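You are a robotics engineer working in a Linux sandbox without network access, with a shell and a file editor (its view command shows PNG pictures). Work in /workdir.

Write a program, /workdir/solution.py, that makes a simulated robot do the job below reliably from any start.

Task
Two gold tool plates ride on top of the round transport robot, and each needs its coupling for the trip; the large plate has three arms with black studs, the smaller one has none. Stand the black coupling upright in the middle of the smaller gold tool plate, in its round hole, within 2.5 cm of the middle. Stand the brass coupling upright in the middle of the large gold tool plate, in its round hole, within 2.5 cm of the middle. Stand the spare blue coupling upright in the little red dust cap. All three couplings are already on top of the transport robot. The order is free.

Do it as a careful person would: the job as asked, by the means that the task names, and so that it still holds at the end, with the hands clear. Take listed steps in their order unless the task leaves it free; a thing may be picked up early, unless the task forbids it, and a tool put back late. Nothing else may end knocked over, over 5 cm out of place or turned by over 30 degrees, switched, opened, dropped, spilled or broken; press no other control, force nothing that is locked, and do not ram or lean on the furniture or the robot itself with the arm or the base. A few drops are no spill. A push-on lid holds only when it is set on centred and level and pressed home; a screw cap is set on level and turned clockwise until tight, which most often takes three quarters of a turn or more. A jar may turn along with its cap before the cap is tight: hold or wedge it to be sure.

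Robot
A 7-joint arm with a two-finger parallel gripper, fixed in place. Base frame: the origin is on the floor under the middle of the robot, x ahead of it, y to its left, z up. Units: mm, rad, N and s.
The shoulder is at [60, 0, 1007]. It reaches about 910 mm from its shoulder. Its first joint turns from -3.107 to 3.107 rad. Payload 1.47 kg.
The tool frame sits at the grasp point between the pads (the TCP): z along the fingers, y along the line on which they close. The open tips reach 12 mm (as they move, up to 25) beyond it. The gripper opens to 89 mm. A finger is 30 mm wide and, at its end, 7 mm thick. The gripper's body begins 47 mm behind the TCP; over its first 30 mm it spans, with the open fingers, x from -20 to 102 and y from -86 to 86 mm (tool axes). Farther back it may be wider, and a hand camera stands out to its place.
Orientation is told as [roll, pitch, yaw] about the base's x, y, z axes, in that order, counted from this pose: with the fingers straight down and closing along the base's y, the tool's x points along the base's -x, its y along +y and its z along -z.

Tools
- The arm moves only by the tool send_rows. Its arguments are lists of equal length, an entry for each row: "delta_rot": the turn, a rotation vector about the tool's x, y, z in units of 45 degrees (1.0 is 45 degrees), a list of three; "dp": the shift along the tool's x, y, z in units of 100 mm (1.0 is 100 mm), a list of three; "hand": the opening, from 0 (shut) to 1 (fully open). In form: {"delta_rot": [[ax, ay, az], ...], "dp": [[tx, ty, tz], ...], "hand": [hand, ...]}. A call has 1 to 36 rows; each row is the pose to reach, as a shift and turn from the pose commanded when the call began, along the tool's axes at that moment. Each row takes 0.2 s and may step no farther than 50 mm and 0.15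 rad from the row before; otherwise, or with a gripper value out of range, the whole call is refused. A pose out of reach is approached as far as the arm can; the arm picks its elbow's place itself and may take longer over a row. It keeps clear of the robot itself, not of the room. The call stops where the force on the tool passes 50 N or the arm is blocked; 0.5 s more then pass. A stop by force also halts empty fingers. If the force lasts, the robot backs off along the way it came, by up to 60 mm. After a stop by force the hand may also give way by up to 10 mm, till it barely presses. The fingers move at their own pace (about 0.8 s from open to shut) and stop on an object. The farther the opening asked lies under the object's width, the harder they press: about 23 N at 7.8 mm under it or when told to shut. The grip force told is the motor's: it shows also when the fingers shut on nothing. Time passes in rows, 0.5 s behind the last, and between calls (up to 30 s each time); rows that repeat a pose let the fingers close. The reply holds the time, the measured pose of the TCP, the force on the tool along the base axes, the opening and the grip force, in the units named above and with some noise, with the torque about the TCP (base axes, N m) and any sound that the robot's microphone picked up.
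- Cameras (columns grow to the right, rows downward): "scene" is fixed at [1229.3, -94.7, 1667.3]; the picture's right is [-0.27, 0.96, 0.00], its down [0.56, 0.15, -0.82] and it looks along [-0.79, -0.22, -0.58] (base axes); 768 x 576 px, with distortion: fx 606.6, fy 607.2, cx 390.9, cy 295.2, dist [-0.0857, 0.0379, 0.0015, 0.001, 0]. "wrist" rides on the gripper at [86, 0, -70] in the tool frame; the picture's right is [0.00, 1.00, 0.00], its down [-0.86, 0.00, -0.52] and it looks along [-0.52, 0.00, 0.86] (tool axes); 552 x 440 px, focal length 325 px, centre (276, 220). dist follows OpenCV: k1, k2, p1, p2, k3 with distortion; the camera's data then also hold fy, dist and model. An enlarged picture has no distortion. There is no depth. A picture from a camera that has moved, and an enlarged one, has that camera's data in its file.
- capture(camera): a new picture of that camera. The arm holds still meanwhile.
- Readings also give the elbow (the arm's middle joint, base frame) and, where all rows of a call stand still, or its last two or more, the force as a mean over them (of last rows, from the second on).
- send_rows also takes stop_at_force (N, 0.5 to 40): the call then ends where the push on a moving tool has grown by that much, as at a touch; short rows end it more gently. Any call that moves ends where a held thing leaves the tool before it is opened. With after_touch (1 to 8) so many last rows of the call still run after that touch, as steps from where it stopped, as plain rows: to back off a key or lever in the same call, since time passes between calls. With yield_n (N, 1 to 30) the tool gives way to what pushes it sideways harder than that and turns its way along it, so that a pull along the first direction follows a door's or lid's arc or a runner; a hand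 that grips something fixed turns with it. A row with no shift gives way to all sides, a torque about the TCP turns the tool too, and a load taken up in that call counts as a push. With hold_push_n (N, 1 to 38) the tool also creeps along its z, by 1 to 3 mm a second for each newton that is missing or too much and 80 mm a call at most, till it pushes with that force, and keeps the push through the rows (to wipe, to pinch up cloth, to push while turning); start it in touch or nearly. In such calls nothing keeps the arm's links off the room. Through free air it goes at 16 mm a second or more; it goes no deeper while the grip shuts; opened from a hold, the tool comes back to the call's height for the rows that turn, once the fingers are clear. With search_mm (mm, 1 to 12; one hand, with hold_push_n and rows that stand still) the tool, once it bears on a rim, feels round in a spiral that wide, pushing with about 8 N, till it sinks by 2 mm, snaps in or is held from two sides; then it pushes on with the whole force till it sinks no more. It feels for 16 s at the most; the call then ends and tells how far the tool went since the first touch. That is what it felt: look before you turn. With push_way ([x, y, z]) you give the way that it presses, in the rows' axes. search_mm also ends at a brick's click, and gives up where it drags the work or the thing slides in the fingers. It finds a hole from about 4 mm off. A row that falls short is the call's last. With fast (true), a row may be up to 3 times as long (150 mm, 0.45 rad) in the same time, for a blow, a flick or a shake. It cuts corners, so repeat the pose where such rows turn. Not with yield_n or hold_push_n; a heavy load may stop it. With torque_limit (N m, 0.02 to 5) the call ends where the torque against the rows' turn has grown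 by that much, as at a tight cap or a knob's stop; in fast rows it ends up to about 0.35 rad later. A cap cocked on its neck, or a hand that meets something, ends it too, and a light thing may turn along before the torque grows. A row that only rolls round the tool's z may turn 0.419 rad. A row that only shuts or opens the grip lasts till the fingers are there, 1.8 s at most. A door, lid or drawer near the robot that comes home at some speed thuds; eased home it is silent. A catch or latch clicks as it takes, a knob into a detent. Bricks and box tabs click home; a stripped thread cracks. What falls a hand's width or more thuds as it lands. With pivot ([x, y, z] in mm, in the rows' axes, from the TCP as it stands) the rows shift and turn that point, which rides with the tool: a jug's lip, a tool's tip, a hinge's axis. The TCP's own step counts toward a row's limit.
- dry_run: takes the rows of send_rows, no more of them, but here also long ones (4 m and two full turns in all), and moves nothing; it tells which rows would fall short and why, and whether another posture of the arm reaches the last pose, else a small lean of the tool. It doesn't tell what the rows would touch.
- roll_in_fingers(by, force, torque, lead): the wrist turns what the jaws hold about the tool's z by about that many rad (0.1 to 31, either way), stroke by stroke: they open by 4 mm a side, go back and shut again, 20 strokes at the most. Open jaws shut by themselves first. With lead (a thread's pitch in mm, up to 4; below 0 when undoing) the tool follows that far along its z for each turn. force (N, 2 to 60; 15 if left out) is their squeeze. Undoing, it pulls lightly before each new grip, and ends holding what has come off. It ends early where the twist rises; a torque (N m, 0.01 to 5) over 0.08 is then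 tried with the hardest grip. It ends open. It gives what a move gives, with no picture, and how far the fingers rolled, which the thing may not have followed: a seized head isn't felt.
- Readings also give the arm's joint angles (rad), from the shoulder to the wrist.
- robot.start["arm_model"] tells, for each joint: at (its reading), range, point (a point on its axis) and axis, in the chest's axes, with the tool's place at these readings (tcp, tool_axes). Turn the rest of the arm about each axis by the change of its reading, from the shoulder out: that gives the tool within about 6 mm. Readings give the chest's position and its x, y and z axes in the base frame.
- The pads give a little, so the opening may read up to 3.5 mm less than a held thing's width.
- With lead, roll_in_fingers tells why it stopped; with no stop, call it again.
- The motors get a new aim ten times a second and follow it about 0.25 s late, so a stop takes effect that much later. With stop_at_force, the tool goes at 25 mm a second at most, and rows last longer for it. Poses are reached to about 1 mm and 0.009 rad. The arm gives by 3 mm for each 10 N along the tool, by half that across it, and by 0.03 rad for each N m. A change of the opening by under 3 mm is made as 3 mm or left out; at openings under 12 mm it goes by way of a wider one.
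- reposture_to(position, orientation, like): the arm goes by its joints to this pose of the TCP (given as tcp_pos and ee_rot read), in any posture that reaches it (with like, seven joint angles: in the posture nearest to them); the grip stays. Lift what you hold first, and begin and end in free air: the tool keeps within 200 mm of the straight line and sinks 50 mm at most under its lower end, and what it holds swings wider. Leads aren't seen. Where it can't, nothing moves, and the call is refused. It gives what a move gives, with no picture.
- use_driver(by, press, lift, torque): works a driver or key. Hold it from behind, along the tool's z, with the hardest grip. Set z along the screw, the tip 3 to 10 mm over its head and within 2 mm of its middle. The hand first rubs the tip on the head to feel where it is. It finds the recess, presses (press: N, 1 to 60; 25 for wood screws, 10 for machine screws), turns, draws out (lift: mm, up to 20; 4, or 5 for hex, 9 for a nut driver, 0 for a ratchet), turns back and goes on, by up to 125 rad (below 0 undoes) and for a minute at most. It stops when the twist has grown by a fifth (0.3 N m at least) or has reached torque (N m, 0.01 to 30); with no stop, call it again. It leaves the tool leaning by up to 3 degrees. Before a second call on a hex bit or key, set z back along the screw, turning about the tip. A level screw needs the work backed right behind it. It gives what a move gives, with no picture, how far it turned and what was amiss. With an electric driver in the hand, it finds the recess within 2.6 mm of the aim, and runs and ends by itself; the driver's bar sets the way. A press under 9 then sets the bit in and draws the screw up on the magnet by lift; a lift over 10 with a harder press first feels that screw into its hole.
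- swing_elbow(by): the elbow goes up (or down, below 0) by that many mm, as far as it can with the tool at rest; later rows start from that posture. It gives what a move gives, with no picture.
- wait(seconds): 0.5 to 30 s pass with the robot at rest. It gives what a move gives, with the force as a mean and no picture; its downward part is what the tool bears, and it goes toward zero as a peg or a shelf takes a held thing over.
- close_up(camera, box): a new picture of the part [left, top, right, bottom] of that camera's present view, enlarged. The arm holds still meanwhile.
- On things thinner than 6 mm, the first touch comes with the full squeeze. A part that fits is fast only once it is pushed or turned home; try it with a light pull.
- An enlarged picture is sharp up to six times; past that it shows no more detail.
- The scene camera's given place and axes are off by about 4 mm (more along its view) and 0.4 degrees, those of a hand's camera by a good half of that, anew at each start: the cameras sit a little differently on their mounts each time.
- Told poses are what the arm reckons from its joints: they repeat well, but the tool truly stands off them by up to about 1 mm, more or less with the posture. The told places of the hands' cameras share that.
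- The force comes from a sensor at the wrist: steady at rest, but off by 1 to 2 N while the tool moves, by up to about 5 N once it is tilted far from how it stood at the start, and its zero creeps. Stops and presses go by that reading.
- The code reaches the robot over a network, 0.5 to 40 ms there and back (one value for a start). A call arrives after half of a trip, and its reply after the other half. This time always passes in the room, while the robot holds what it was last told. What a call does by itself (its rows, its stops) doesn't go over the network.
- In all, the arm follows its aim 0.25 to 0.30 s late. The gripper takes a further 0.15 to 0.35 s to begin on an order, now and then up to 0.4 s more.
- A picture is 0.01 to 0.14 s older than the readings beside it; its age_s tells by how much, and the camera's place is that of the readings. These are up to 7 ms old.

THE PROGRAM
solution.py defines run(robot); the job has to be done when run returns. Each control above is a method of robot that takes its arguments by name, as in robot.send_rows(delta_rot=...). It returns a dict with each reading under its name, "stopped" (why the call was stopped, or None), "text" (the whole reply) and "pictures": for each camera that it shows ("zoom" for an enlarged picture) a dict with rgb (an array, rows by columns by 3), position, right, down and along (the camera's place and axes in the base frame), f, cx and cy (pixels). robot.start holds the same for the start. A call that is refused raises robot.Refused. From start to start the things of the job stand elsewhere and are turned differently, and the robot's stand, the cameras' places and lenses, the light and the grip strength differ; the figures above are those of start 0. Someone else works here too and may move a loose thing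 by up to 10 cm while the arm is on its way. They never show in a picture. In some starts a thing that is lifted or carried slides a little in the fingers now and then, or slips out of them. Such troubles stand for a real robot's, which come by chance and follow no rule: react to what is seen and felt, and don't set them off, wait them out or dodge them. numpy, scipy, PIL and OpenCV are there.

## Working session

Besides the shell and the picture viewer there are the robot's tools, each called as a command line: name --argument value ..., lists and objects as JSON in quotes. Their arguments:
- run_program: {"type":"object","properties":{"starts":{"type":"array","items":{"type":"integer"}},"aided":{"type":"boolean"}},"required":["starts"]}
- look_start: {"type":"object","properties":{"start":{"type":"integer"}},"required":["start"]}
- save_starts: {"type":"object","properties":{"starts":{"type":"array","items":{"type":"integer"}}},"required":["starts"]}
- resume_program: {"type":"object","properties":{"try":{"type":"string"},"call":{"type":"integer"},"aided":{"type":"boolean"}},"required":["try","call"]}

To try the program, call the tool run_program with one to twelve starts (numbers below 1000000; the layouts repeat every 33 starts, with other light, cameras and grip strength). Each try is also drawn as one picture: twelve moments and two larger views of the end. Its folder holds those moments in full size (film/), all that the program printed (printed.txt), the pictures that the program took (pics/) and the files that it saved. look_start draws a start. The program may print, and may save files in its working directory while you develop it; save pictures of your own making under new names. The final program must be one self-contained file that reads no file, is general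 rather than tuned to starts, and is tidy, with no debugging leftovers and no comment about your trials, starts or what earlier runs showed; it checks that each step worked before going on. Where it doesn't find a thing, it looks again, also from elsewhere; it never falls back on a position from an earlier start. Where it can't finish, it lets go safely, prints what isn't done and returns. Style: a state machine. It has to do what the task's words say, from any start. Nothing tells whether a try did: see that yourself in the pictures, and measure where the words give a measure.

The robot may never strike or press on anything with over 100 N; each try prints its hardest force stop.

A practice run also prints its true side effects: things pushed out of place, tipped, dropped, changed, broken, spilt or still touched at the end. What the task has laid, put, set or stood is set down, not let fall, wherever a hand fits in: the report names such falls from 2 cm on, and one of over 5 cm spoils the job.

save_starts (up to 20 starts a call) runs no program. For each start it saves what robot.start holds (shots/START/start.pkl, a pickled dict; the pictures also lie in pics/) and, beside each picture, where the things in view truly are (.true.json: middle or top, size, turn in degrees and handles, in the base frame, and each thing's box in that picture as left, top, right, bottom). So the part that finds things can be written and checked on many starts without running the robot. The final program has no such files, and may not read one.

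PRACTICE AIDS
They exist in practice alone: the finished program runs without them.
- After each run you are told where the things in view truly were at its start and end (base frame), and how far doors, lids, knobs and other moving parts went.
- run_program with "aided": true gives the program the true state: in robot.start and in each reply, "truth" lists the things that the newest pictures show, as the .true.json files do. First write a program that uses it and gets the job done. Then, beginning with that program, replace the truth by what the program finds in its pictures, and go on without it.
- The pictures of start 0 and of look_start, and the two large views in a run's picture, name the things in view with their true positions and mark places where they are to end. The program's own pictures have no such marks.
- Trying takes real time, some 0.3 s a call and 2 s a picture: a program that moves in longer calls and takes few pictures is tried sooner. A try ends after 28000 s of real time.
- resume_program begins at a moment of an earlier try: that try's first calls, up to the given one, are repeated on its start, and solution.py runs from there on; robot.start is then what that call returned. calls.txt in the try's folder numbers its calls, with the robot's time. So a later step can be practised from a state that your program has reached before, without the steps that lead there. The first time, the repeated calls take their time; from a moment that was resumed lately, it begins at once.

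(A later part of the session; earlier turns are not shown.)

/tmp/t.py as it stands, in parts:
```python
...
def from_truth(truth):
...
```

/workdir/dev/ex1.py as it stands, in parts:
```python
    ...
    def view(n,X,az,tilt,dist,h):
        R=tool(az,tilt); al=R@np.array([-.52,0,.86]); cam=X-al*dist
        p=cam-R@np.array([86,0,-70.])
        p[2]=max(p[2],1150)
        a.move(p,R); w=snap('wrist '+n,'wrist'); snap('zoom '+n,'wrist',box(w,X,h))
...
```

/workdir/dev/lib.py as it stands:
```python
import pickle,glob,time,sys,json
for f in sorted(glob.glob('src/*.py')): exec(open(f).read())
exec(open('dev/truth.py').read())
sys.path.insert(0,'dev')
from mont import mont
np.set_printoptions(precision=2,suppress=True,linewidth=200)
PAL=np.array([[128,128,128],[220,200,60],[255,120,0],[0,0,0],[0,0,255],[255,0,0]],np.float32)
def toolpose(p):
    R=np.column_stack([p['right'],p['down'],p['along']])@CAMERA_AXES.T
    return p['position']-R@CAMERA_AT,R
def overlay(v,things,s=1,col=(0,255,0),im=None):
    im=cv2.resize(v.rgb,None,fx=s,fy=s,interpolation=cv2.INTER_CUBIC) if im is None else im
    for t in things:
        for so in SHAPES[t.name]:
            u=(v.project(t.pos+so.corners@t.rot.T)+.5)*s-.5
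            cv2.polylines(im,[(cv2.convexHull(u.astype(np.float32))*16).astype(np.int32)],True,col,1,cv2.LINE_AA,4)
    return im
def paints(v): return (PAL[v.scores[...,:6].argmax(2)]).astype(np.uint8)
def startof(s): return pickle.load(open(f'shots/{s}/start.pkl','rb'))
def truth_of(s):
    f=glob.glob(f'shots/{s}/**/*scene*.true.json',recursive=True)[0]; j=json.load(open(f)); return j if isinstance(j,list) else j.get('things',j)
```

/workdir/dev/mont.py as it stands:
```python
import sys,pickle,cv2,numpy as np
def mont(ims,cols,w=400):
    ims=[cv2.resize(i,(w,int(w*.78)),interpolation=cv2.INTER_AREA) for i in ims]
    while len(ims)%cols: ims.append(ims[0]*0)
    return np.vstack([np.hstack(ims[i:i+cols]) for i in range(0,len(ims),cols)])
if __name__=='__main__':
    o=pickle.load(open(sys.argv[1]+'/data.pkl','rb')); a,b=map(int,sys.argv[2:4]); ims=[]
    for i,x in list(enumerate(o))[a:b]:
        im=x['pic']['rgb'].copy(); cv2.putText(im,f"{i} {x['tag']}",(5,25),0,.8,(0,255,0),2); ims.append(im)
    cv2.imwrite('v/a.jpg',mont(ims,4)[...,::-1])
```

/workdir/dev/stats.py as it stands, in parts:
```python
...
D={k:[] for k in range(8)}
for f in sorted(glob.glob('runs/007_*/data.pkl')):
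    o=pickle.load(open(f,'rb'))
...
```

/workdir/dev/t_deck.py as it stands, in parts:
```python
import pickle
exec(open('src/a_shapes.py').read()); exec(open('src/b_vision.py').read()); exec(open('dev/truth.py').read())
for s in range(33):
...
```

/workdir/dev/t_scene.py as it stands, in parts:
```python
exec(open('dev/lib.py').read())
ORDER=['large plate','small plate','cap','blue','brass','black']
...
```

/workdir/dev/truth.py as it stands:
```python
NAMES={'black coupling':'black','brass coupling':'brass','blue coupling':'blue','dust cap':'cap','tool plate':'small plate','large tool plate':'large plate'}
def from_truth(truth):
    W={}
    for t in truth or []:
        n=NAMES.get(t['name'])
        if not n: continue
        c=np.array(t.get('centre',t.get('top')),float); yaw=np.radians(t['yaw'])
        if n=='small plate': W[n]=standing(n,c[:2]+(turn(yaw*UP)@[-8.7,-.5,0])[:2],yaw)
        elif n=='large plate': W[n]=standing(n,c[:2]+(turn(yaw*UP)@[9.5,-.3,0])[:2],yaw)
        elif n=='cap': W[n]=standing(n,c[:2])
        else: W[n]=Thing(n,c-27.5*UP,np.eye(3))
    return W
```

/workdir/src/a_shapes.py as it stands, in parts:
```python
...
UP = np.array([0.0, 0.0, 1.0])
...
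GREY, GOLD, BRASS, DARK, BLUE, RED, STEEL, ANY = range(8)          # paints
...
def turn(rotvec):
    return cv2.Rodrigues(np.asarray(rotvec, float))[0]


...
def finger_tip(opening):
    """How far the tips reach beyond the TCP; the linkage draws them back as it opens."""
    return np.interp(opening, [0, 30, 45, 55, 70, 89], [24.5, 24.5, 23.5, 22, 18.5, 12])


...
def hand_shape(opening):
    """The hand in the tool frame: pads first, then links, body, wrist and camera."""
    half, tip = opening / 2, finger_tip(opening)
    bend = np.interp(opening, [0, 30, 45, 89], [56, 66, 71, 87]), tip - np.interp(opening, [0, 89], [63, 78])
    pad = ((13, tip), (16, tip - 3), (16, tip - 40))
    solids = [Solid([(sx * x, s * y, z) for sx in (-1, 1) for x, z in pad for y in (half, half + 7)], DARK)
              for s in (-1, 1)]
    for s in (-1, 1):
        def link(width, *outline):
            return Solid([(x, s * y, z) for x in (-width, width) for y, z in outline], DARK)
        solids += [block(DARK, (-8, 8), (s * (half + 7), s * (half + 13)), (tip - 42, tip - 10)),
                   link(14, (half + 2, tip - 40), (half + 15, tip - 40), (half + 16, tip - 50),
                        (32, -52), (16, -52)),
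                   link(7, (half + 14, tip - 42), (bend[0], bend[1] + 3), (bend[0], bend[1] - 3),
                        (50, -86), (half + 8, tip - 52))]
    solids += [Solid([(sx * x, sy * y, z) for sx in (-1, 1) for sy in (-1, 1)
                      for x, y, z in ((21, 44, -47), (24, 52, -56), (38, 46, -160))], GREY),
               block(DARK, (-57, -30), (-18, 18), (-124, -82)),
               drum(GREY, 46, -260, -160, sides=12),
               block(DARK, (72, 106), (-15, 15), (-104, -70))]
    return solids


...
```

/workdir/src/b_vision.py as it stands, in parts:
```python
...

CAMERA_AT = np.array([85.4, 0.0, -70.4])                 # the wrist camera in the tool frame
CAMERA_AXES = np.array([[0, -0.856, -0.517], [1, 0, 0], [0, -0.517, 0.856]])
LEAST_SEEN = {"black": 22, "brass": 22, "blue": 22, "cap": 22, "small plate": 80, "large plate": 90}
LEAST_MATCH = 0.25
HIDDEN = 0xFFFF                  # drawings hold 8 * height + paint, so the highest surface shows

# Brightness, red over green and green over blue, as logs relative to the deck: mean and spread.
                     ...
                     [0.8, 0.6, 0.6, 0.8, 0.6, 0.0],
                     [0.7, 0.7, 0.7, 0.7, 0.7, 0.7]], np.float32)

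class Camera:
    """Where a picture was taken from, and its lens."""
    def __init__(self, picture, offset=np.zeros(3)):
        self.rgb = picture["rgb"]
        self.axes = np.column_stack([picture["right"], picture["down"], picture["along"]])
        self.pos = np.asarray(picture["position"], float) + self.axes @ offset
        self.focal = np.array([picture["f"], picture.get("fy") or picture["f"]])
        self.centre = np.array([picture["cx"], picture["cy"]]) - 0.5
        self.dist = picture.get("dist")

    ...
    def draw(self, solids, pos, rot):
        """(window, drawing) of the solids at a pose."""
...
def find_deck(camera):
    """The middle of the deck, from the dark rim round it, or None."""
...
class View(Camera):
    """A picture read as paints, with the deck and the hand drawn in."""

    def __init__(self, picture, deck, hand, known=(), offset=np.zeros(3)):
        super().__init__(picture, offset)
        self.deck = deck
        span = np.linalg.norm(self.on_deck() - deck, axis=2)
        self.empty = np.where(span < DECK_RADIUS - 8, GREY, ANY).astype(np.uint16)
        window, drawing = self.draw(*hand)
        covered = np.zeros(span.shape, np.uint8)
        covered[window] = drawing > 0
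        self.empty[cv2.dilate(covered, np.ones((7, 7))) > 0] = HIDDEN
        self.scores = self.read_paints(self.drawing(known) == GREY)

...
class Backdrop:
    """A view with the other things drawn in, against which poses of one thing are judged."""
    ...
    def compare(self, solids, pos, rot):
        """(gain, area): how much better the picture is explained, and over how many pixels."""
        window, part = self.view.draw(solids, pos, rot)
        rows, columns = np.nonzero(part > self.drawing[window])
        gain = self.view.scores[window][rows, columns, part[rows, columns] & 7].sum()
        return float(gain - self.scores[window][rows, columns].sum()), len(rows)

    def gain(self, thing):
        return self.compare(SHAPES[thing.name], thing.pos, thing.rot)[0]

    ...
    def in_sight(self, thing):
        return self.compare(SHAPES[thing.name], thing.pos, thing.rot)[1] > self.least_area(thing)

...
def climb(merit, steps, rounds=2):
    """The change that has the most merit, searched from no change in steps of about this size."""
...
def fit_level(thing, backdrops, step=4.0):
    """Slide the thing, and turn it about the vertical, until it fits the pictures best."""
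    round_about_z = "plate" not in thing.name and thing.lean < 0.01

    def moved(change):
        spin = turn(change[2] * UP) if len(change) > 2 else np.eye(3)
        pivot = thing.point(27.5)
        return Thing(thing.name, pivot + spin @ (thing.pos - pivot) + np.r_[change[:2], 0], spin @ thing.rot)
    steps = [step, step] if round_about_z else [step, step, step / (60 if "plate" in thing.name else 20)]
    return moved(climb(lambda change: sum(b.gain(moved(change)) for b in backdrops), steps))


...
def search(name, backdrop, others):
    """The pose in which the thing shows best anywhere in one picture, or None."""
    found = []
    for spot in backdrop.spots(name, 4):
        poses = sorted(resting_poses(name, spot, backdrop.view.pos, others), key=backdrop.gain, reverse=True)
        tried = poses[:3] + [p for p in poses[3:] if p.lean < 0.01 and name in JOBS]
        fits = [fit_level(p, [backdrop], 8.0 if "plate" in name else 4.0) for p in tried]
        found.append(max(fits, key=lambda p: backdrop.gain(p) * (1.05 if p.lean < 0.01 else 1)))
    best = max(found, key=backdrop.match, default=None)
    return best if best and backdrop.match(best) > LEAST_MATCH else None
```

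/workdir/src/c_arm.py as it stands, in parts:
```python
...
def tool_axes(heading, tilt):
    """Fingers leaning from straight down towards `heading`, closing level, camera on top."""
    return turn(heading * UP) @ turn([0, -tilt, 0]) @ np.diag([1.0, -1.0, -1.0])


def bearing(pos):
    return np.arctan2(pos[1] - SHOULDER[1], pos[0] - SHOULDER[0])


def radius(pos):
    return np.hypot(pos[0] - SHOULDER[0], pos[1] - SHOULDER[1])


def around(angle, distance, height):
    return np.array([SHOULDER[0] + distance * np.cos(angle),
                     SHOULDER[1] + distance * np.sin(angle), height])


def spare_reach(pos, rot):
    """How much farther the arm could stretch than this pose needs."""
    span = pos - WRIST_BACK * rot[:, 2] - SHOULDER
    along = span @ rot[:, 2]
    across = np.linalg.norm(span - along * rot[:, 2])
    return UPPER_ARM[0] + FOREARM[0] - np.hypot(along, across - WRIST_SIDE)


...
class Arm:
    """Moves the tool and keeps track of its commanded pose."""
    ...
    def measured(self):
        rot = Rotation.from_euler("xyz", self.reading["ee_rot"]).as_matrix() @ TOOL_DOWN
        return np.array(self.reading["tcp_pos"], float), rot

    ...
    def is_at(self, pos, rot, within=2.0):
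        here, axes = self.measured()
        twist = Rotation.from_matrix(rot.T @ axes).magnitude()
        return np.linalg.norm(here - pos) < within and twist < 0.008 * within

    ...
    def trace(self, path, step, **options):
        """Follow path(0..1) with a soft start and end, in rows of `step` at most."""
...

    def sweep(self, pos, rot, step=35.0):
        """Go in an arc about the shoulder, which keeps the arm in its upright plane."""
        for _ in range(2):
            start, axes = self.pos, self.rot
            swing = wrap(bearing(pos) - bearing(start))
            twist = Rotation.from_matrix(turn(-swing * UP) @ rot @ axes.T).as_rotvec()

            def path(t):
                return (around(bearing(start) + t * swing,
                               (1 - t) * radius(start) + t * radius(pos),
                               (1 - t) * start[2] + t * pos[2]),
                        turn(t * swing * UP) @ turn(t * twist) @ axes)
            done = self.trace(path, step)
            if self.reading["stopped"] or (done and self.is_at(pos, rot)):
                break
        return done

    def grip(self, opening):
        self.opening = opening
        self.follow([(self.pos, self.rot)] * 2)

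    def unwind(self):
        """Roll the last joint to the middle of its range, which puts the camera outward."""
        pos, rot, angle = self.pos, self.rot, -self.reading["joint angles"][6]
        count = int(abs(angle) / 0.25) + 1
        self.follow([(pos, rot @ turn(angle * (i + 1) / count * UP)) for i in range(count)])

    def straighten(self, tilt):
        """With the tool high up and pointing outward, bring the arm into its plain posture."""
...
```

View /workdir/v/a.jpg

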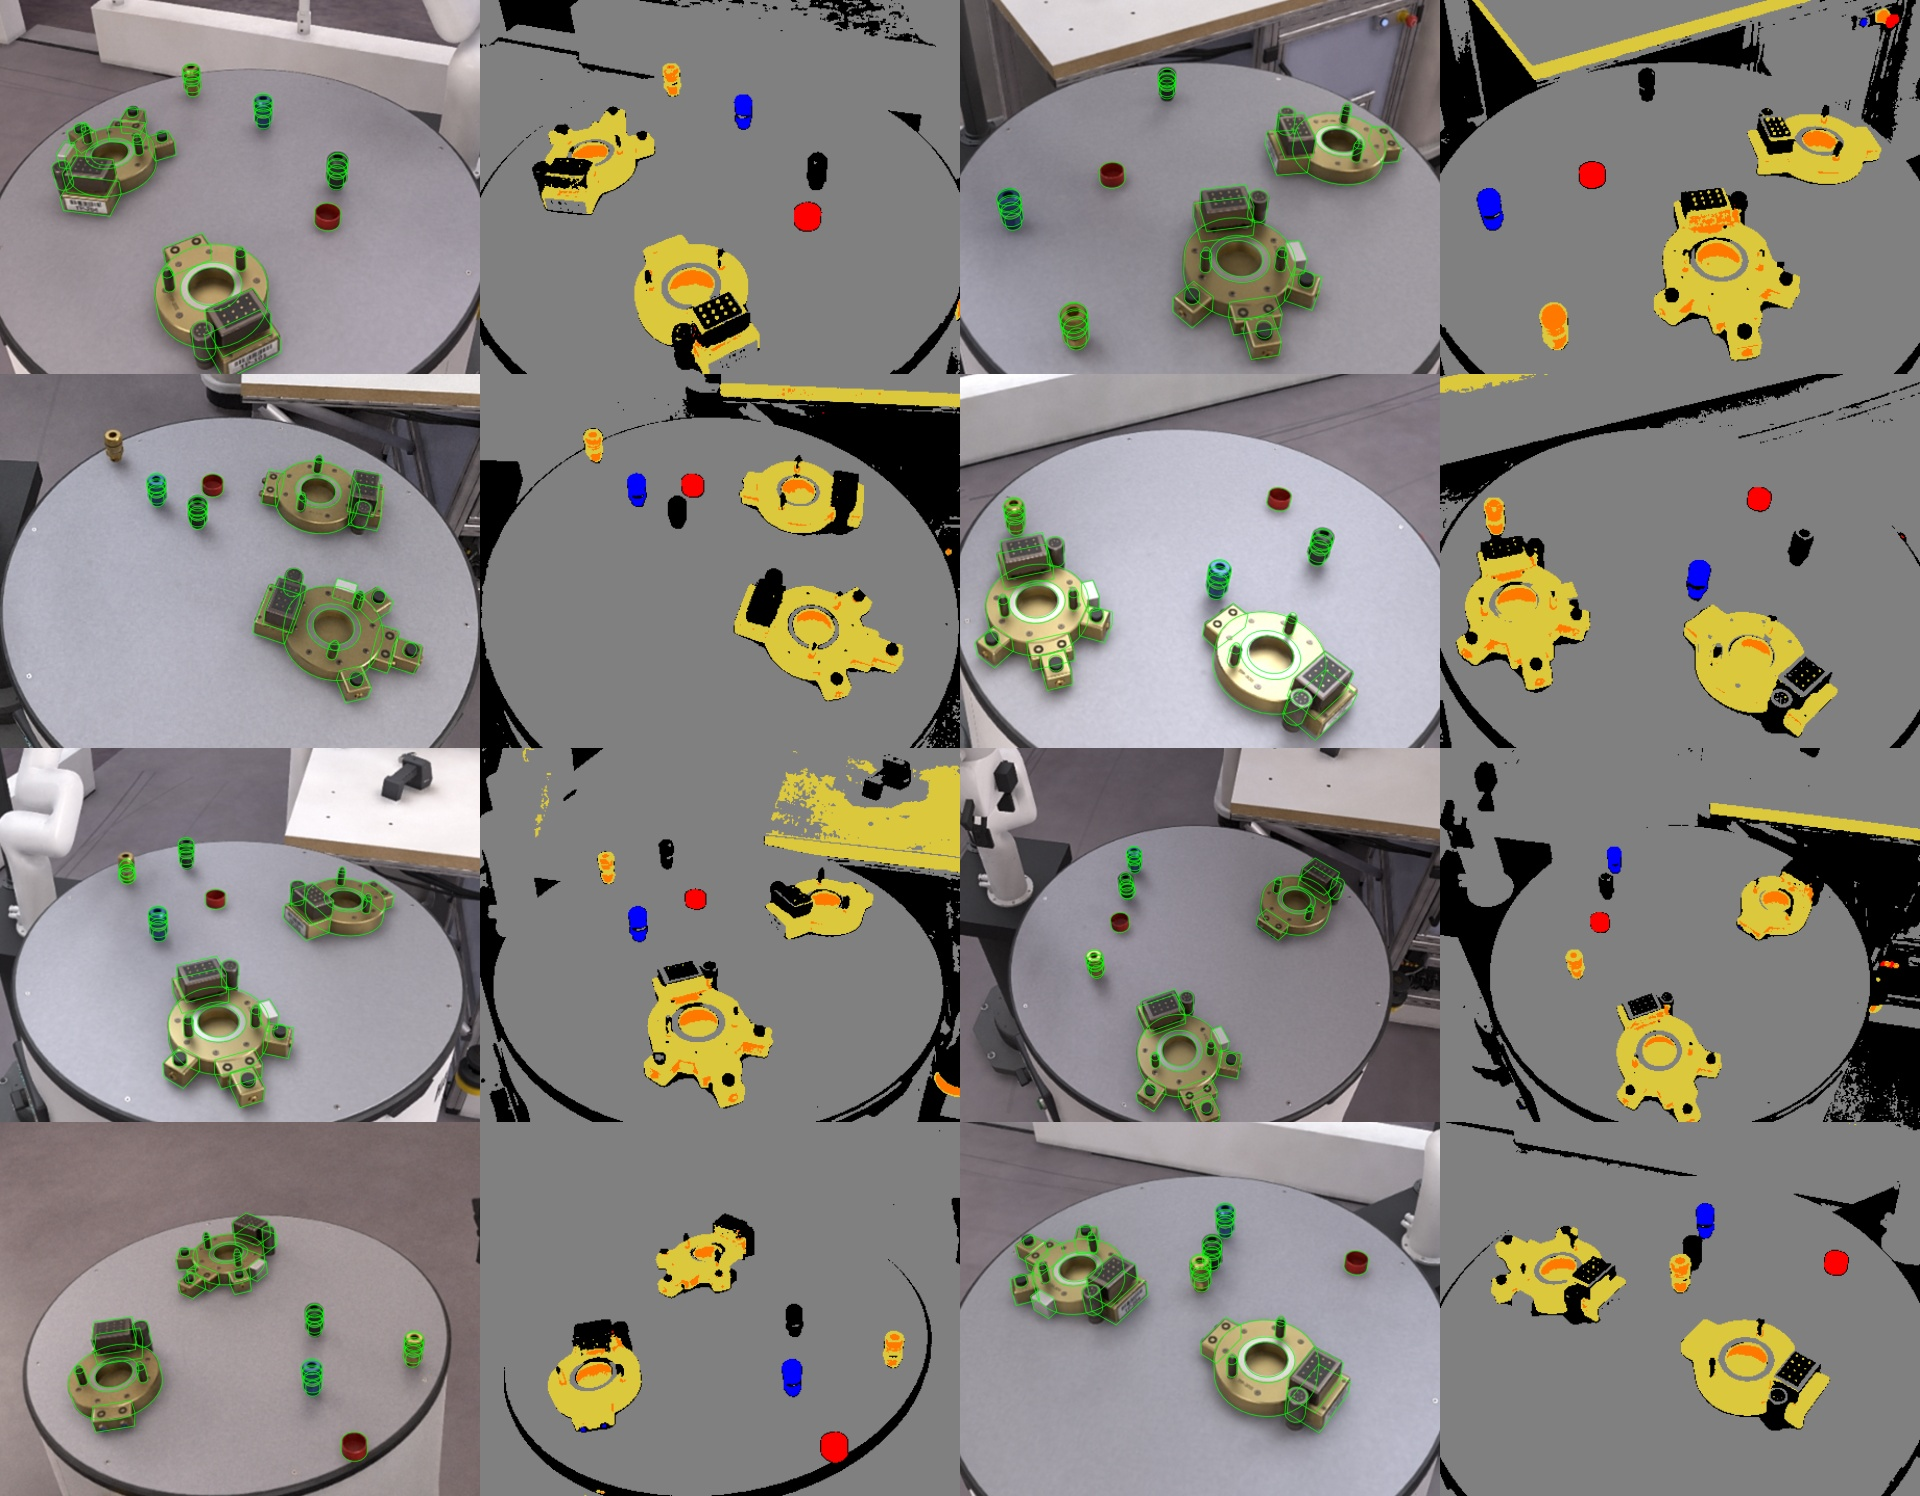

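```bash
cd /workdir && python - <<'E'
s=open('src/b_vision.py').read()
s=s.replace("[0.7, 0.7, 0.7, 0.7, 0.7, 0.7]], np.float32)","[0.9, 0.3, 0.1, 0.7, 0.1, 0.6]], np.float32)")
s=s.replace("(1.05 if p.lean < 0.01 else 1)","(1.12 if p.lean < 0.01 else 1)")
s=s.replace('''    def __init__(self, picture, deck, hand, known=(), offset=np.zeros(3)):''','''    def __init__(self, picture, deck, hand=None, known=(), offset=np.zeros(3)):''')
s=s.replace('''        window, drawing = self.draw(*hand)
        covered = np.zeros(span.shape, np.uint8)
        covered[window] = drawing > 0
        self.empty[cv2.dilate(covered, np.ones((7, 7))) > 0] = HIDDEN
''','''        if hand:
            window, drawing = self.draw(*hand)
            covered = np.zeros(span.shape, np.uint8)
            covered[window] = drawing > 0
            self.empty[cv2.dilate(covered, np.ones((7, 7))) > 0] = HIDDEN
''')
s+='''

def tool_in(picture):
    """The tool's pose that goes with a picture of the wrist camera."""
    rot = np.column_stack([picture["right"], picture["down"], picture["along"]]) @ CAMERA_AXES.T
    return picture["position"] - rot @ CAMERA_AT, rot


def mount_offset(shots, deck, things):
    """How far the wrist camera sits off its told place, from (picture, opening) of the empty fingers."""
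    cases = [(Backdrop(View(picture, deck, known=things), things), hand_shape(opening)[:FINGER_PARTS],
              *tool_in(picture)) for picture, opening in shots]
    return climb(lambda offset: sum(backdrop.compare(fingers, pos - backdrop.view.axes @ offset, rot)[0]
                                    for backdrop, fingers, pos, rot in cases), [2.0, 2.0, 2.0], rounds=3)
'''
s=s.replace("LEAST_MATCH = 0.25\n","LEAST_MATCH = 0.25\nFINGER_PARTS = 8\n")
open('src/b_vision.py','w').write(s)
E
cat > dev/t_cal.py <<'E'
exec(open('dev/lib.py').read())
ims=[]
for f in sorted(glob.glob('runs/007_*/data.pkl')):
    s=int(f.split('start')[1].split('/')[0]); o=pickle.load(open(f,'rb')); deck=find_deck(Camera(startof(s)['pictures']['scene']))
    w=[x for x in o if x['cam']=='wrist' and all(t.get('tilt',0)<5 for t in x['truth'])]; res=[]
    for x in [x for x in w if x['tag']=='over'][:1]+[x for x in w if x['tag']=='hover'][:2]+[x for x in w if x['tag']=='left'][:1]:
        res.append(mount_offset([(x['pic'],round(x['opening'],1))],deck,list(from_truth(x['truth']).values())))
    B=[]
    for x in [x for x in w if x['tag'] in('near','at','over')]:
        T=from_truth(x['truth']); v=View(x['pic'],deck,(hand_shape(round(x['opening']))[:8],*tool_in(x['pic'])),T.values(),res[1])
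        for n in T:
            if 'plate' in n: continue
            b=Backdrop(v,[t for k,t in T.items() if k!=n])
            if b.in_sight(T[n]) and T[n].pos[2]<1042: B.append((b,T[n]))
    true=res[1]+climb(lambda d:sum(b.gain(replace(t,pos=t.pos-b.view.axes@d)) for b,t in B),[2,2,2])
    print(s,'true',true,'pads-true',*[r-true for r in res],len(B))
E
time python dev/t_cal.py
```

```text
1 true [-0.24 -2.39 -6.27] pads-true [-0.52 -0.34  2.71] [-0.62 -0.5   4.63] 5
12 true [-0.35  1.4  -1.25] pads-true [ 0.24 -0.64  2.03] [ 0.22 -0.71  3.51] [ 0.27 -0.9   3.28] [ 0.46 -1.26  3.  ] 13
13 true [ 1.75 -1.25  1.75] pads-true [-0.2   0.25  1.89] [-0.2   0.49  3.28] [-0.2  0.4  2.9] [-0.15  0.33  3.48] 14
16 true [ 2.68 -2.74  3.6 ] pads-true [-0.66  0.3   0.96] [-0.67  0.58  2.38] [-0.69  0.58  2.36] [-0.7   0.25  2.35] 11
19 true [-2.32 -1.1   0.91] pads-true [ 0.85 -0.03  0.61] [ 0.71 -0.08  2.06] [ 0.7  -0.04  1.72] [ 0.93 -0.08  3.  ] 15
2 true [-0.2  -2.31 -2.65] pads-true [-0.53 -0.4   1.89] [-0.45 -0.48  3.34] [-0.51 -0.79  3.08] [-0.37 -0.48  3.16] 10
26 true [ 0.3  -1.54 -2.48] pads-true [ 0.64 -1.05  1.06] [ 0.49 -1.04  2.33] [ 0.56 -1.12  1.92] [ 0.45 -1.07  3.2 ] 14
29 true [-2.58 -0.6   0.6 ] pads-true [ 0.32 -0.72  1.2 ] [ 0.31 -0.75  2.63] [ 0.26 -0.44  1.82] [ 0.09 -0.3   4.56] 20
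31 true [-1.49  2.29 -1.62] pads-true [-0.25 -1.08  1.43] [-0.14 -1.16  3.06] [-0.18 -1.22  3.02] [-0.09 -1.23  4.37] 14
5 true [-1.62 -1.36 -0.7 ] pads-true [ 0.05 -0.65  1.96] [ 0.03 -0.79  2.49] [ 0.07 -0.88  2.43] [ 0.07 -0.76  3.65] 11
8 true [-1.05  0.69  3.95] pads-true [-0.68 -1.11  0.95] [-0.81 -0.8   1.58] [-0.86 -0.63  1.85] [-0.81 -0.94  2.29] 16
9 true [0.99 3.75 0.76] pads-true [-0.78 -2.07  0.31] [-0.82 -2.19  1.91] [-0.77 -2.08  1.31] [-0.75 -2.37  2.61] 10
real	0m24.052s
user	0m23.334s
sys	0m0.776s
```

```bash
cd /workdir && cat > dev/t_hand.py <<'E'
exec(open('dev/lib.py').read())
ims=[]
for s,off in ((13,[1.75,-1.25,1.75]),(5,[-1.62,-1.36,-.7])):
    o=pickle.load(open(f'runs/007_start{s}/data.pkl','rb')); deck=find_deck(Camera(startof(s)['pictures']['scene']))
    for tag in ('over','hover'):
        x=[x for x in o if x['tag']==tag and x['cam']=='wrist'][0]; print(x['opening'])
        v=View(x['pic'],deck,None,from_truth(x['truth']).values(),np.array(off)); w,d=v.draw(hand_shape(x['opening'])[:8],*tool_in(x['pic']))
        m=np.zeros(v.empty.shape,bool); m[w]=d>0; dk=v.scores[...,DARK]>.5
        im=v.rgb.copy(); im[m&~dk]=(255,0,0); im[dk&~m]=(0,255,0); ims.append(cv2.resize(im[230:],None,fx=1.8,fy=1.8,interpolation=cv2.INTER_NEAREST))
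cv2.imwrite('v/a.png',np.vstack([np.hstack(ims[:2]),np.hstack(ims[2:])])[...,::-1])
E
python dev/t_hand.py
```

```text
88.7
46.2
88.7
46.1
```

View /workdir/v/a.png

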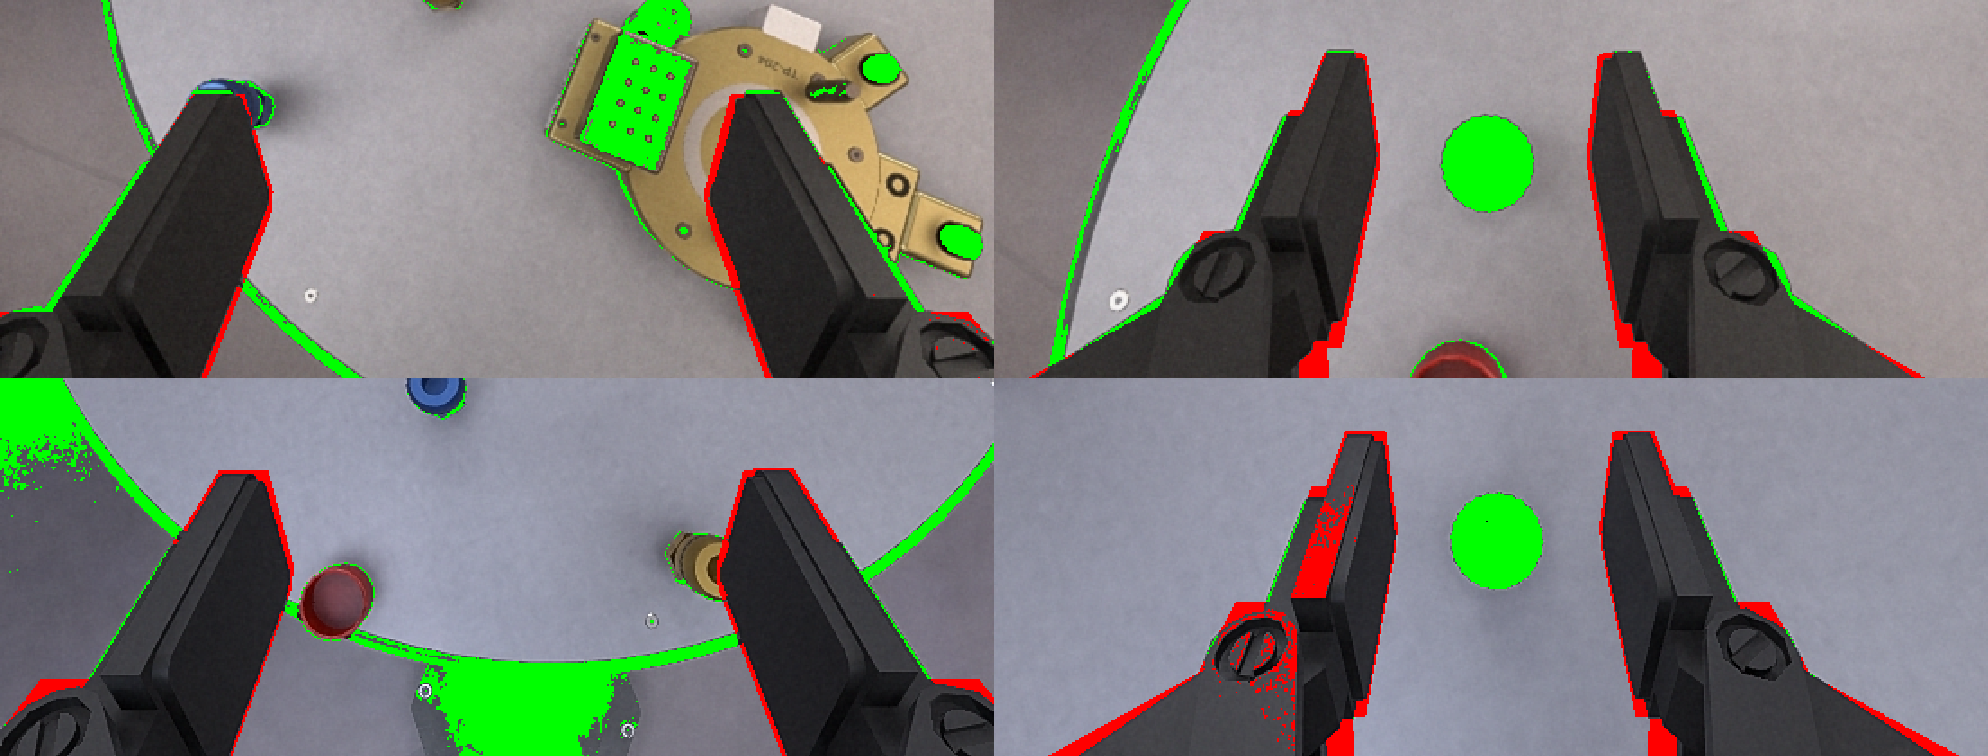

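```bash
cd /workdir && sed -i "s/round(x\['opening'\],1))\],deck/round(x['opening'],1)+float(sys.argv[1]))],deck/" dev/t_cal.py && python dev/t_cal.py 1.3
```

```text
1 true [-0.17 -2.24 -5.74] pads-true [-0.61 -0.64  0.73] [-0.7  -1.14  1.47] 5
12 true [-0.34  1.39 -1.22] pads-true [ 0.33 -0.75  0.53] [ 0.27 -1.15  1.35] [ 0.29 -1.18  0.74] [ 0.59 -2.    0.3 ] 13
13 true [ 1.72 -1.23  1.77] pads-true [-0.1   0.19  0.59] [-0.15  0.1   0.91] [-0.05 -0.11  0.36] [-0.01 -0.36  1.24] 13
16 true [ 2.71 -2.81  3.61] pads-true [-0.64 -0.02 -0.22] [-0.65  0.13  0.25] [-0.64  0.08 -0.05] [-0.68 -0.29  0.38] 11
19 true [-2.32 -1.07  1.  ] pads-true [ 0.76 -0.44 -0.75] [ 0.67 -0.68 -0.38] [ 0.7  -0.5  -0.84] [ 0.92 -0.79  0.6 ] 15
2 true [-0.19 -2.2  -2.59] pads-true [-0.5  -0.73  0.32] [-0.47 -1.09  1.12] [-0.55 -1.42  0.77] [-0.39 -1.34  1.24] 10
26 true [ 0.38 -1.66 -2.67] pads-true [ 0.5  -1.14 -0.26] [ 0.46 -1.45  0.3 ] [ 0.51 -1.68 -0.34] [ 0.48 -1.56  1.27] 14
29 true [-2.58 -0.61  0.59] pads-true [ 0.27 -0.97 -0.36] [ 0.2  -1.21  0.14] [ 0.18 -1.11  0.3 ] [ 0.05 -1.16  1.8 ] 20
31 true [-1.48  2.29 -1.64] pads-true [-0.26 -1.6   0.08] [-0.13 -1.63  1.  ] [-0.16 -1.71  0.78] [-0.17 -1.82  2.2 ] 14
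5 true [-1.64 -1.56 -1.24] pads-true [ 0.01 -0.95  0.99] [-0.05 -1.12  0.44] [-0.1  -1.29  0.69] [ 0.11 -1.22  1.54] 11
8 true [-1.05  0.69  3.96] pads-true [-0.67 -1.06 -0.67] [-0.86 -1.2  -0.75] [-0.86 -1.06 -0.12] [-0.91 -1.48  0.07] 16
9 true [0.96 3.76 0.84] pads-true [-0.73 -2.24 -1.17] [-0.79 -2.58 -0.25] [-0.72 -2.69 -0.77] [-0.68 -2.96 -0.12] 10
```

```bash
cd /workdir && python - <<'E'
s=open('src/a_shapes.py').read()
s=s.replace("half, tip = opening / 2, finger_tip(opening)","half, tip = opening / 2 + 0.65, finger_tip(opening)")
open('src/a_shapes.py','w').write(s)
s=open('src/b_vision.py').read()
s=s.replace("[85.4, 0.0, -70.4]","[86.0, 0.0, -70.0]")
open('src/b_vision.py','w').write(s)
s=open('src/c_arm.py').read()
a=s.index("    def sweep("); b=s.index("    def grip(")
s=s[:a]+'''    def sweep(self, pos, rot, step=35.0):
        """Go in an arc about the shoulder, which keeps the arm near its upright plane."""
        for _ in range(2):
            done = self.trace(arc(self.pos, self.rot, pos, rot), step)
            if self.reading["stopped"] or (done and self.is_at(pos, rot)):
                break
        return done

'''+s[b:]
s=s.replace('''def spare_reach(''','''def stance(pos, rot):
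    """A pose seen from the shoulder: bearing, radius, height, the fingers' lean (2) and the hand's roll."""
    rot = turn(-bearing(pos) * UP) @ rot
    normal = np.cross(-UP, rot[:, 2])
    lean = normal / np.sinc(np.arccos(np.clip(-rot[2, 2], -1, 1)) / np.pi)
    level = turn(-lean) @ rot
    return np.array([bearing(pos), radius(pos), pos[2], *lean[:2], np.arctan2(level[1, 0], level[0, 0])])


def arc(pos, rot, to_pos, to_rot):
    """A path between two poses that never winds the wrist past its ends."""
    first, last = stance(pos, rot), stance(to_pos, to_rot)

    def path(t):
        angle, distance, height, *lean, roll = first + t * (last - first)
        return around(angle, distance, height), turn(angle * UP) @ turn([*lean, 0]) @ tool_axes(roll, 0)
    return path


def spare_reach(''')
open('src/c_arm.py','w').write(s)
E
cat > dev/ex3.py <<'E'
def run(robot):
    LOG=open('log.txt','w')
    def log(*a): print(*a,file=LOG,flush=True)
    arm=Arm(robot); b=bearing(np.array([592,-324.])); arm.unwind(); arm.sweep(around(b,430,1280),tool_axes(b,.75)); arm.straighten(.75)
    def dry(poses):
        return robot.dry_run(dp=[(arm.rot.T @ (p - arm.pos) / 100).tolist() for p, _ in poses],delta_rot=[(Rotation.from_matrix(arm.rot.T @ r).as_rotvec() / (np.pi / 4)).tolist() for _, r in poses],hand=[1]*len(poses))
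    log(dry([(around(b,500,1200),tool_axes(b,.75))])); log(dry([(around(b,500,1200),tool_axes(b,.75)),(around(b,1000,1200),tool_axes(b,.75)),(around(b,500,1200),tool_axes(b,.75))]))
    for r,tau,d in [(450,-25,0),(500,-25,0),(520,-20,0),(400,-40,0),(450,-25,45),(500,-25,90),(600,-25,90),(600,-25,-90),(650,-25,135),(700,-30,160),(700,-30,-160),(400,-25,160),(330,-25,-135),(330,-25,90),(330,-25,0),(500,55,90),(400,55,-60),(350,65,0),(450,0,90)]:
        R=tool_axes(b+np.radians(d),np.radians(tau)); p=around(b,r,1170)
        ok=arm.sweep(p,R); q=np.round(arm.reading['joint angles'],1); e=arm.reading['elbow']
        t=dry([(p-k*UP,R) for k in (35,70,105)])['text']
        log(r,tau,d,'spare',spare_reach(p,R).round(),spare_reach(p-105*UP,R).round(),ok,np.linalg.norm(arm.measured()[0]-p).round(1),(arm.reading['stopped'] or '')[:60],q,e[2],'|',t[:150].replace('\n',' '))
        arm.sweep(around(b,480,1170),tool_axes(b,.6)); log('      back',np.round(arm.reading['joint angles'],1),arm.reading['elbow'][2],arm.reading['time_s'])
E
cat src/*.py dev/ex3.py > solution.py
```

```text
(no output)
```

run_program --starts '[0]' --aided true

```text
start 0: the program ran to its end; ended at 174 s after 66 calls; force stops 0; side effects: none; picture: runs/011_start0/film.png
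truly, at the start (base frame, mm): black coupling middle [530.0, -201.0, 1067.0], turned -119.0 degrees; tool plate middle [780.0, -301.0, 1070.0], turned 45.0 degrees; brass coupling middle [348.0, -497.0, 1067.0], turned -37.0 degrees; large tool plate middle [566.0, -543.0, 1070.0], turned 7.0 degrees; blue coupling middle [412.0, -346.0, 1067.0], turned -87.0 degrees; dust cap top [606.0, -199.0, 1044.0], turned 71.0 degrees
truly, at the end (base frame, mm): black coupling middle [530.0, -201.0, 1067.0], turned -119.0 degrees; tool plate middle [780.0, -301.0, 1070.0], turned 45.0 degrees; brass coupling middle [348.0, -497.0, 1067.0], turned -37.0 degrees; large tool plate middle [566.0, -543.0, 1070.0], turned 7.0 degrees; blue coupling middle [412.0, -346.0, 1067.0], turned -87.0 degrees; dust cap top [606.0, -199.0, 1044.0], turned 71.0 degrees; dust cap middle [606.0, -199.0, 1049.0], turned 71.0 degrees; transport robot stop button middle [651.0, 54.0, 975.0], slid to 0.0 (shut 0.0, open 8.0)
truly, parts that move: transport robot stop button slides from 0 (shut) to 8 (open) mm: 0 at the start, 0 to 0 on the way, 0 at the end
```

```bash
cd /workdir && cat $(ls -d runs/* | tail -1)/log.txt
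```

```text
{'stopped': None, 'text': 'every row is in reach', 'every row is in reach': '', 'truth': [{'name': 'black coupling', 'centre': [530.0, -201.0, 1067.0], 'size': [30.0, 31.0, 55.0], 'yaw': -119.0, 'tilt': 0, 'foot_top_z': [1040.0, 1095.0]}, {'name': 'tool plate', 'centre': [780.0, -301.0, 1070.0], 'size': [192.0, 136.0, 61.0], 'yaw': 45.0, 'tilt': 0, 'foot_top_z': [1040.0, 1101.0]}, {'name': 'brass coupling', 'centre': [348.0, -497.0, 1067.0], 'size': [30.0, 31.0, 55.0], 'yaw': -37.0, 'tilt': 0, 'foot_top_z': [1040.0, 1095.0]}, {'name': 'large tool plate', 'centre': [566.0, -543.0, 1070.0], 'size': [227.0, 180.0, 61.0], 'yaw': 7.0, 'tilt': 0, 'foot_top_z': [1040.0, 1101.0]}, {'name': 'blue coupling', 'centre': [412.0, -346.0, 1067.0], 'size': [30.0, 31.0, 55.0], 'yaw': -87.0, 'tilt': 0, 'foot_top_z': [1040.0, 1095.0]}, {'name': 'dust cap', 'top': [606.0, -199.0, 1044.0], 'size': [22.0, 22.0], 'yaw': 71.0}, {'name': 'dust cap', 'centre': [606.0, -199.0, 1049.0], 'size': [36.0, 36.0, 18.0], 'yaw': 71.0, 'tilt': 0, 'foot_top_z': [1040.0, 1058.0]}], 'pictures': {}}
{'stopped': None, 'text': 'would fall short: row 2, 3 (row 2: the arm is stretched; short by 212.0 mm and 0.0 rad; another posture of the arm reaches the last pose)', 'would fall short': 'row 2, 3 (row 2: the arm is stretched; short by 212.0 mm and 0.0 rad; another posture of the arm reaches the last pose)', 'truth': [{'name': 'black coupling', 'centre': [530.0, -201.0, 1067.0], 'size': [30.0, 31.0, 55.0], 'yaw': -119.0, 'tilt': 0, 'foot_top_z': [1040.0, 1095.0]}, {'name': 'tool plate', 'centre': [780.0, -301.0, 1070.0], 'size': [192.0, 136.0, 61.0], 'yaw': 45.0, 'tilt': 0, 'foot_top_z': [1040.0, 1101.0]}, {'name': 'brass coupling', 'centre': [348.0, -497.0, 1067.0], 'size': [30.0, 31.0, 55.0], 'yaw': -37.0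, 'tilt': 0, 'foot_top_z': [1040.0, 1095.0]}, {'name': 'large tool plate', 'centre': [566.0, -543.0, 1070.0], 'size': [227.0, 180.0, 61.0], 'yaw': 7.0, 'tilt': 0, 'foot_top_z': [1040.0, 1101.0]}, {'name': 'blue coupling', 'centre': [412.0, -346.0, 1067.0], 'size': [30.0, 31.0, 55.0], 'yaw': -87.0, 'tilt': 0, 'foot_top_z': [1040.0, 1095.0]}, {'name': 'dust cap', 'top': [606.0, -199.0, 1044.0], 'size': [22.0, 22.0], 'yaw': 71.0}, {'name': 'dust cap', 'centre': [606.0, -199.0, 1049.0], 'size': [36.0, 36.0, 18.0], 'yaw': 71.0, 'tilt': 0, 'foot_top_z': [1040.0, 1058.0]}], 'pictures': {}}
450 -25 0 spare 8.0 71.0 True 0.7  [-0.5  0.5 -0.   0.7  0.   2.4 -0. ] 1236.0 | every row is in reach
      back [-0.5 -0.4 -0.   2.1 -0.   0.8  0. ] 1295.9 14.5
500 -25 0 spare -31.0 28.0 False 2.9  [-0.5  0.7 -0.   0.4  0.   2.3 -0. ] 1205.0 | would fall short: row 1 (row 1: the arm is stretched; short by 30.0 mm and 0.14 rad; another posture of the arm reaches the last pose)
      back [-0.5 -0.4 -0.   2.1 -0.   0.9  0. ] 1296.1 20.8
520 -20 0 spare -30.0 29.0 False 6.5  [-0.5  0.7 -0.   0.5  0.   2.2 -0. ] 1208.1 | would fall short: row 1 (row 1: the arm is stretched; short by 31.0 mm and 0.122 rad; another posture of the arm reaches the last pose)
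      back [-0.5 -0.4 -0.   2.1 -0.   0.9  0. ] 1296.0 27.0
400 -40 0 spare 7.0 67.0 True 0.8  [-0.5  0.6 -0.1  0.7  0.   2.6 -0. ] 1229.1 | every row is in reach
      back [-0.5 -0.4 -0.   2.1 -0.   0.9  0. ] 1296.1 33.8
450 -25 45 spare 35.0 99.0 True 0.9  [-0.4  0.3  0.   1.  -0.3  2.1 -0.7] 1269.1 | every row is in reach
      back [-0.5 -0.4 -0.   2.1 -0.   0.8  0. ] 1296.2 40.5
500 -25 90 spare 66.0 129.0 True 0.9  [-0.3  0.2  0.   1.3 -0.4  1.8 -1.4] 1286.2 | every row is in reach
      back [-0.5 -0.4 -0.1  2.1 -0.   0.9  0. ] 1296.2 49.6
600 -25 90 spare -10.0 45.0 False 6.8  [-0.3  0.8 -0.1  0.4 -0.4  2.  -1.5] 1180.0 | every row is in reach
      back [-0.4 -0.4 -0.1  2.1 -0.1  0.9  0. ] 1296.1 59.9
600 -25 -90 spare -10.0 45.0 False 6.4  [-0.7  0.8 -0.1  0.4  0.6  2.   1.5] 1183.1 | every row is in reach
      back [-0.4 -0.4 -0.1  2.1 -0.1  0.9  0.1] 1295.1 69.7
650 -25 135 spare 23.0 78.0 True 0.6  [-0.3  0.5 -0.2  1.  -0.3  1.4 -2.3] 1244.2 | every row is in reach
      back [-0.4 -0.4 -0.1  2.1 -0.1  0.8  0.1] 1295.0 81.2
700 -30 160 spare 28.0 79.0 True 1.2  [-0.4  0.5 -0.2  1.  -0.1  1.2 -2.7] 1240.8 | every row is in reach
      back [-0.4 -0.4 -0.1  2.1 -0.1  0.8  0.1] 1294.9 94.3
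700 -30 -160 spare 28.0 79.0 True 0.9  [-0.5  0.5 -0.2  1.   0.3  1.2  2.6] 1241.0 | every row is in reach
      back [-0.4 -0.4 -0.1  2.1 -0.1  0.8  0.1] 1295.0 107.4
400 -25 160 spare 222.0 305.0 True 0.5  [ 0.2 -0.6 -0.4  2.1 -0.5  1.3 -2.4] 1275.0 | every row is in reach
      back [-0.4 -0.4 -0.1  2.1 -0.1  0.8  0.1] 1295.0 120.7
330 -25 -135 spare 235.0 324.0 True 0.4  [-0.8 -0.7  0.   2.2  0.4  1.4  2.1] 1267.8 | every row is in reach
      back [-0.4 -0.4 -0.2  2.1 -0.1  0.8  0.1] 1295.1 132.2
330 -25 90 spare 176.0 256.0 True 0.8  [-0.1 -0.4 -0.1  1.9 -0.5  1.8 -1.3] 1297.0 | every row is in reach
      back [-0.4 -0.4 -0.1  2.1 -0.1  0.8  0.1] 1295.1 141.3
330 -25 0 spare 93.0 167.0 True 0.2  [-0.4 -0.1 -0.2  1.5 -0.   2.1  0. ] 1303.0 | every row is in reach
      back [-0.4 -0.4 -0.1  2.1 -0.1  0.8  0.1] 1295.0 147.2
500 55 90 spare 91.0 139.0 True 0.5  [-0.4  0.3 -0.7  1.4  1.1  2.  -2. ] 1275.1 | every row is in reach
      back [-0.4 -0.4 -0.2  2.1 -0.1  0.8  0.1] 1295.0 155.5
400 55 -60 spare 257.0 321.0 True 0.5  [-0.8 -0.6  0.5  2.2 -0.7  1.2  1.5] 1279.1 | every row is in reach
      back [-0.3 -0.4 -0.2  2.1 -0.1  0.8  0.1] 1295.0 161.8
350 65 0 spare 429.0 516.0 True 0.5  [-0.5 -1.2 -0.1  2.9 -0.2  0.3  0.2] 1160.9 | every row is in reach
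      back [-0.3 -0.4 -0.2  2.1 -0.1  0.8  0.1] 1295.1 165.7
450 0 90 spare 94.0 166.0 True 1.0  [-0.1 -0.  -0.4  1.5 -0.   1.7 -1.6] 1301.9 | every row is in reach
      back [-0.3 -0.4 -0.2  2.1 -0.1  0.9  0.1] 1294.9 174.1
```

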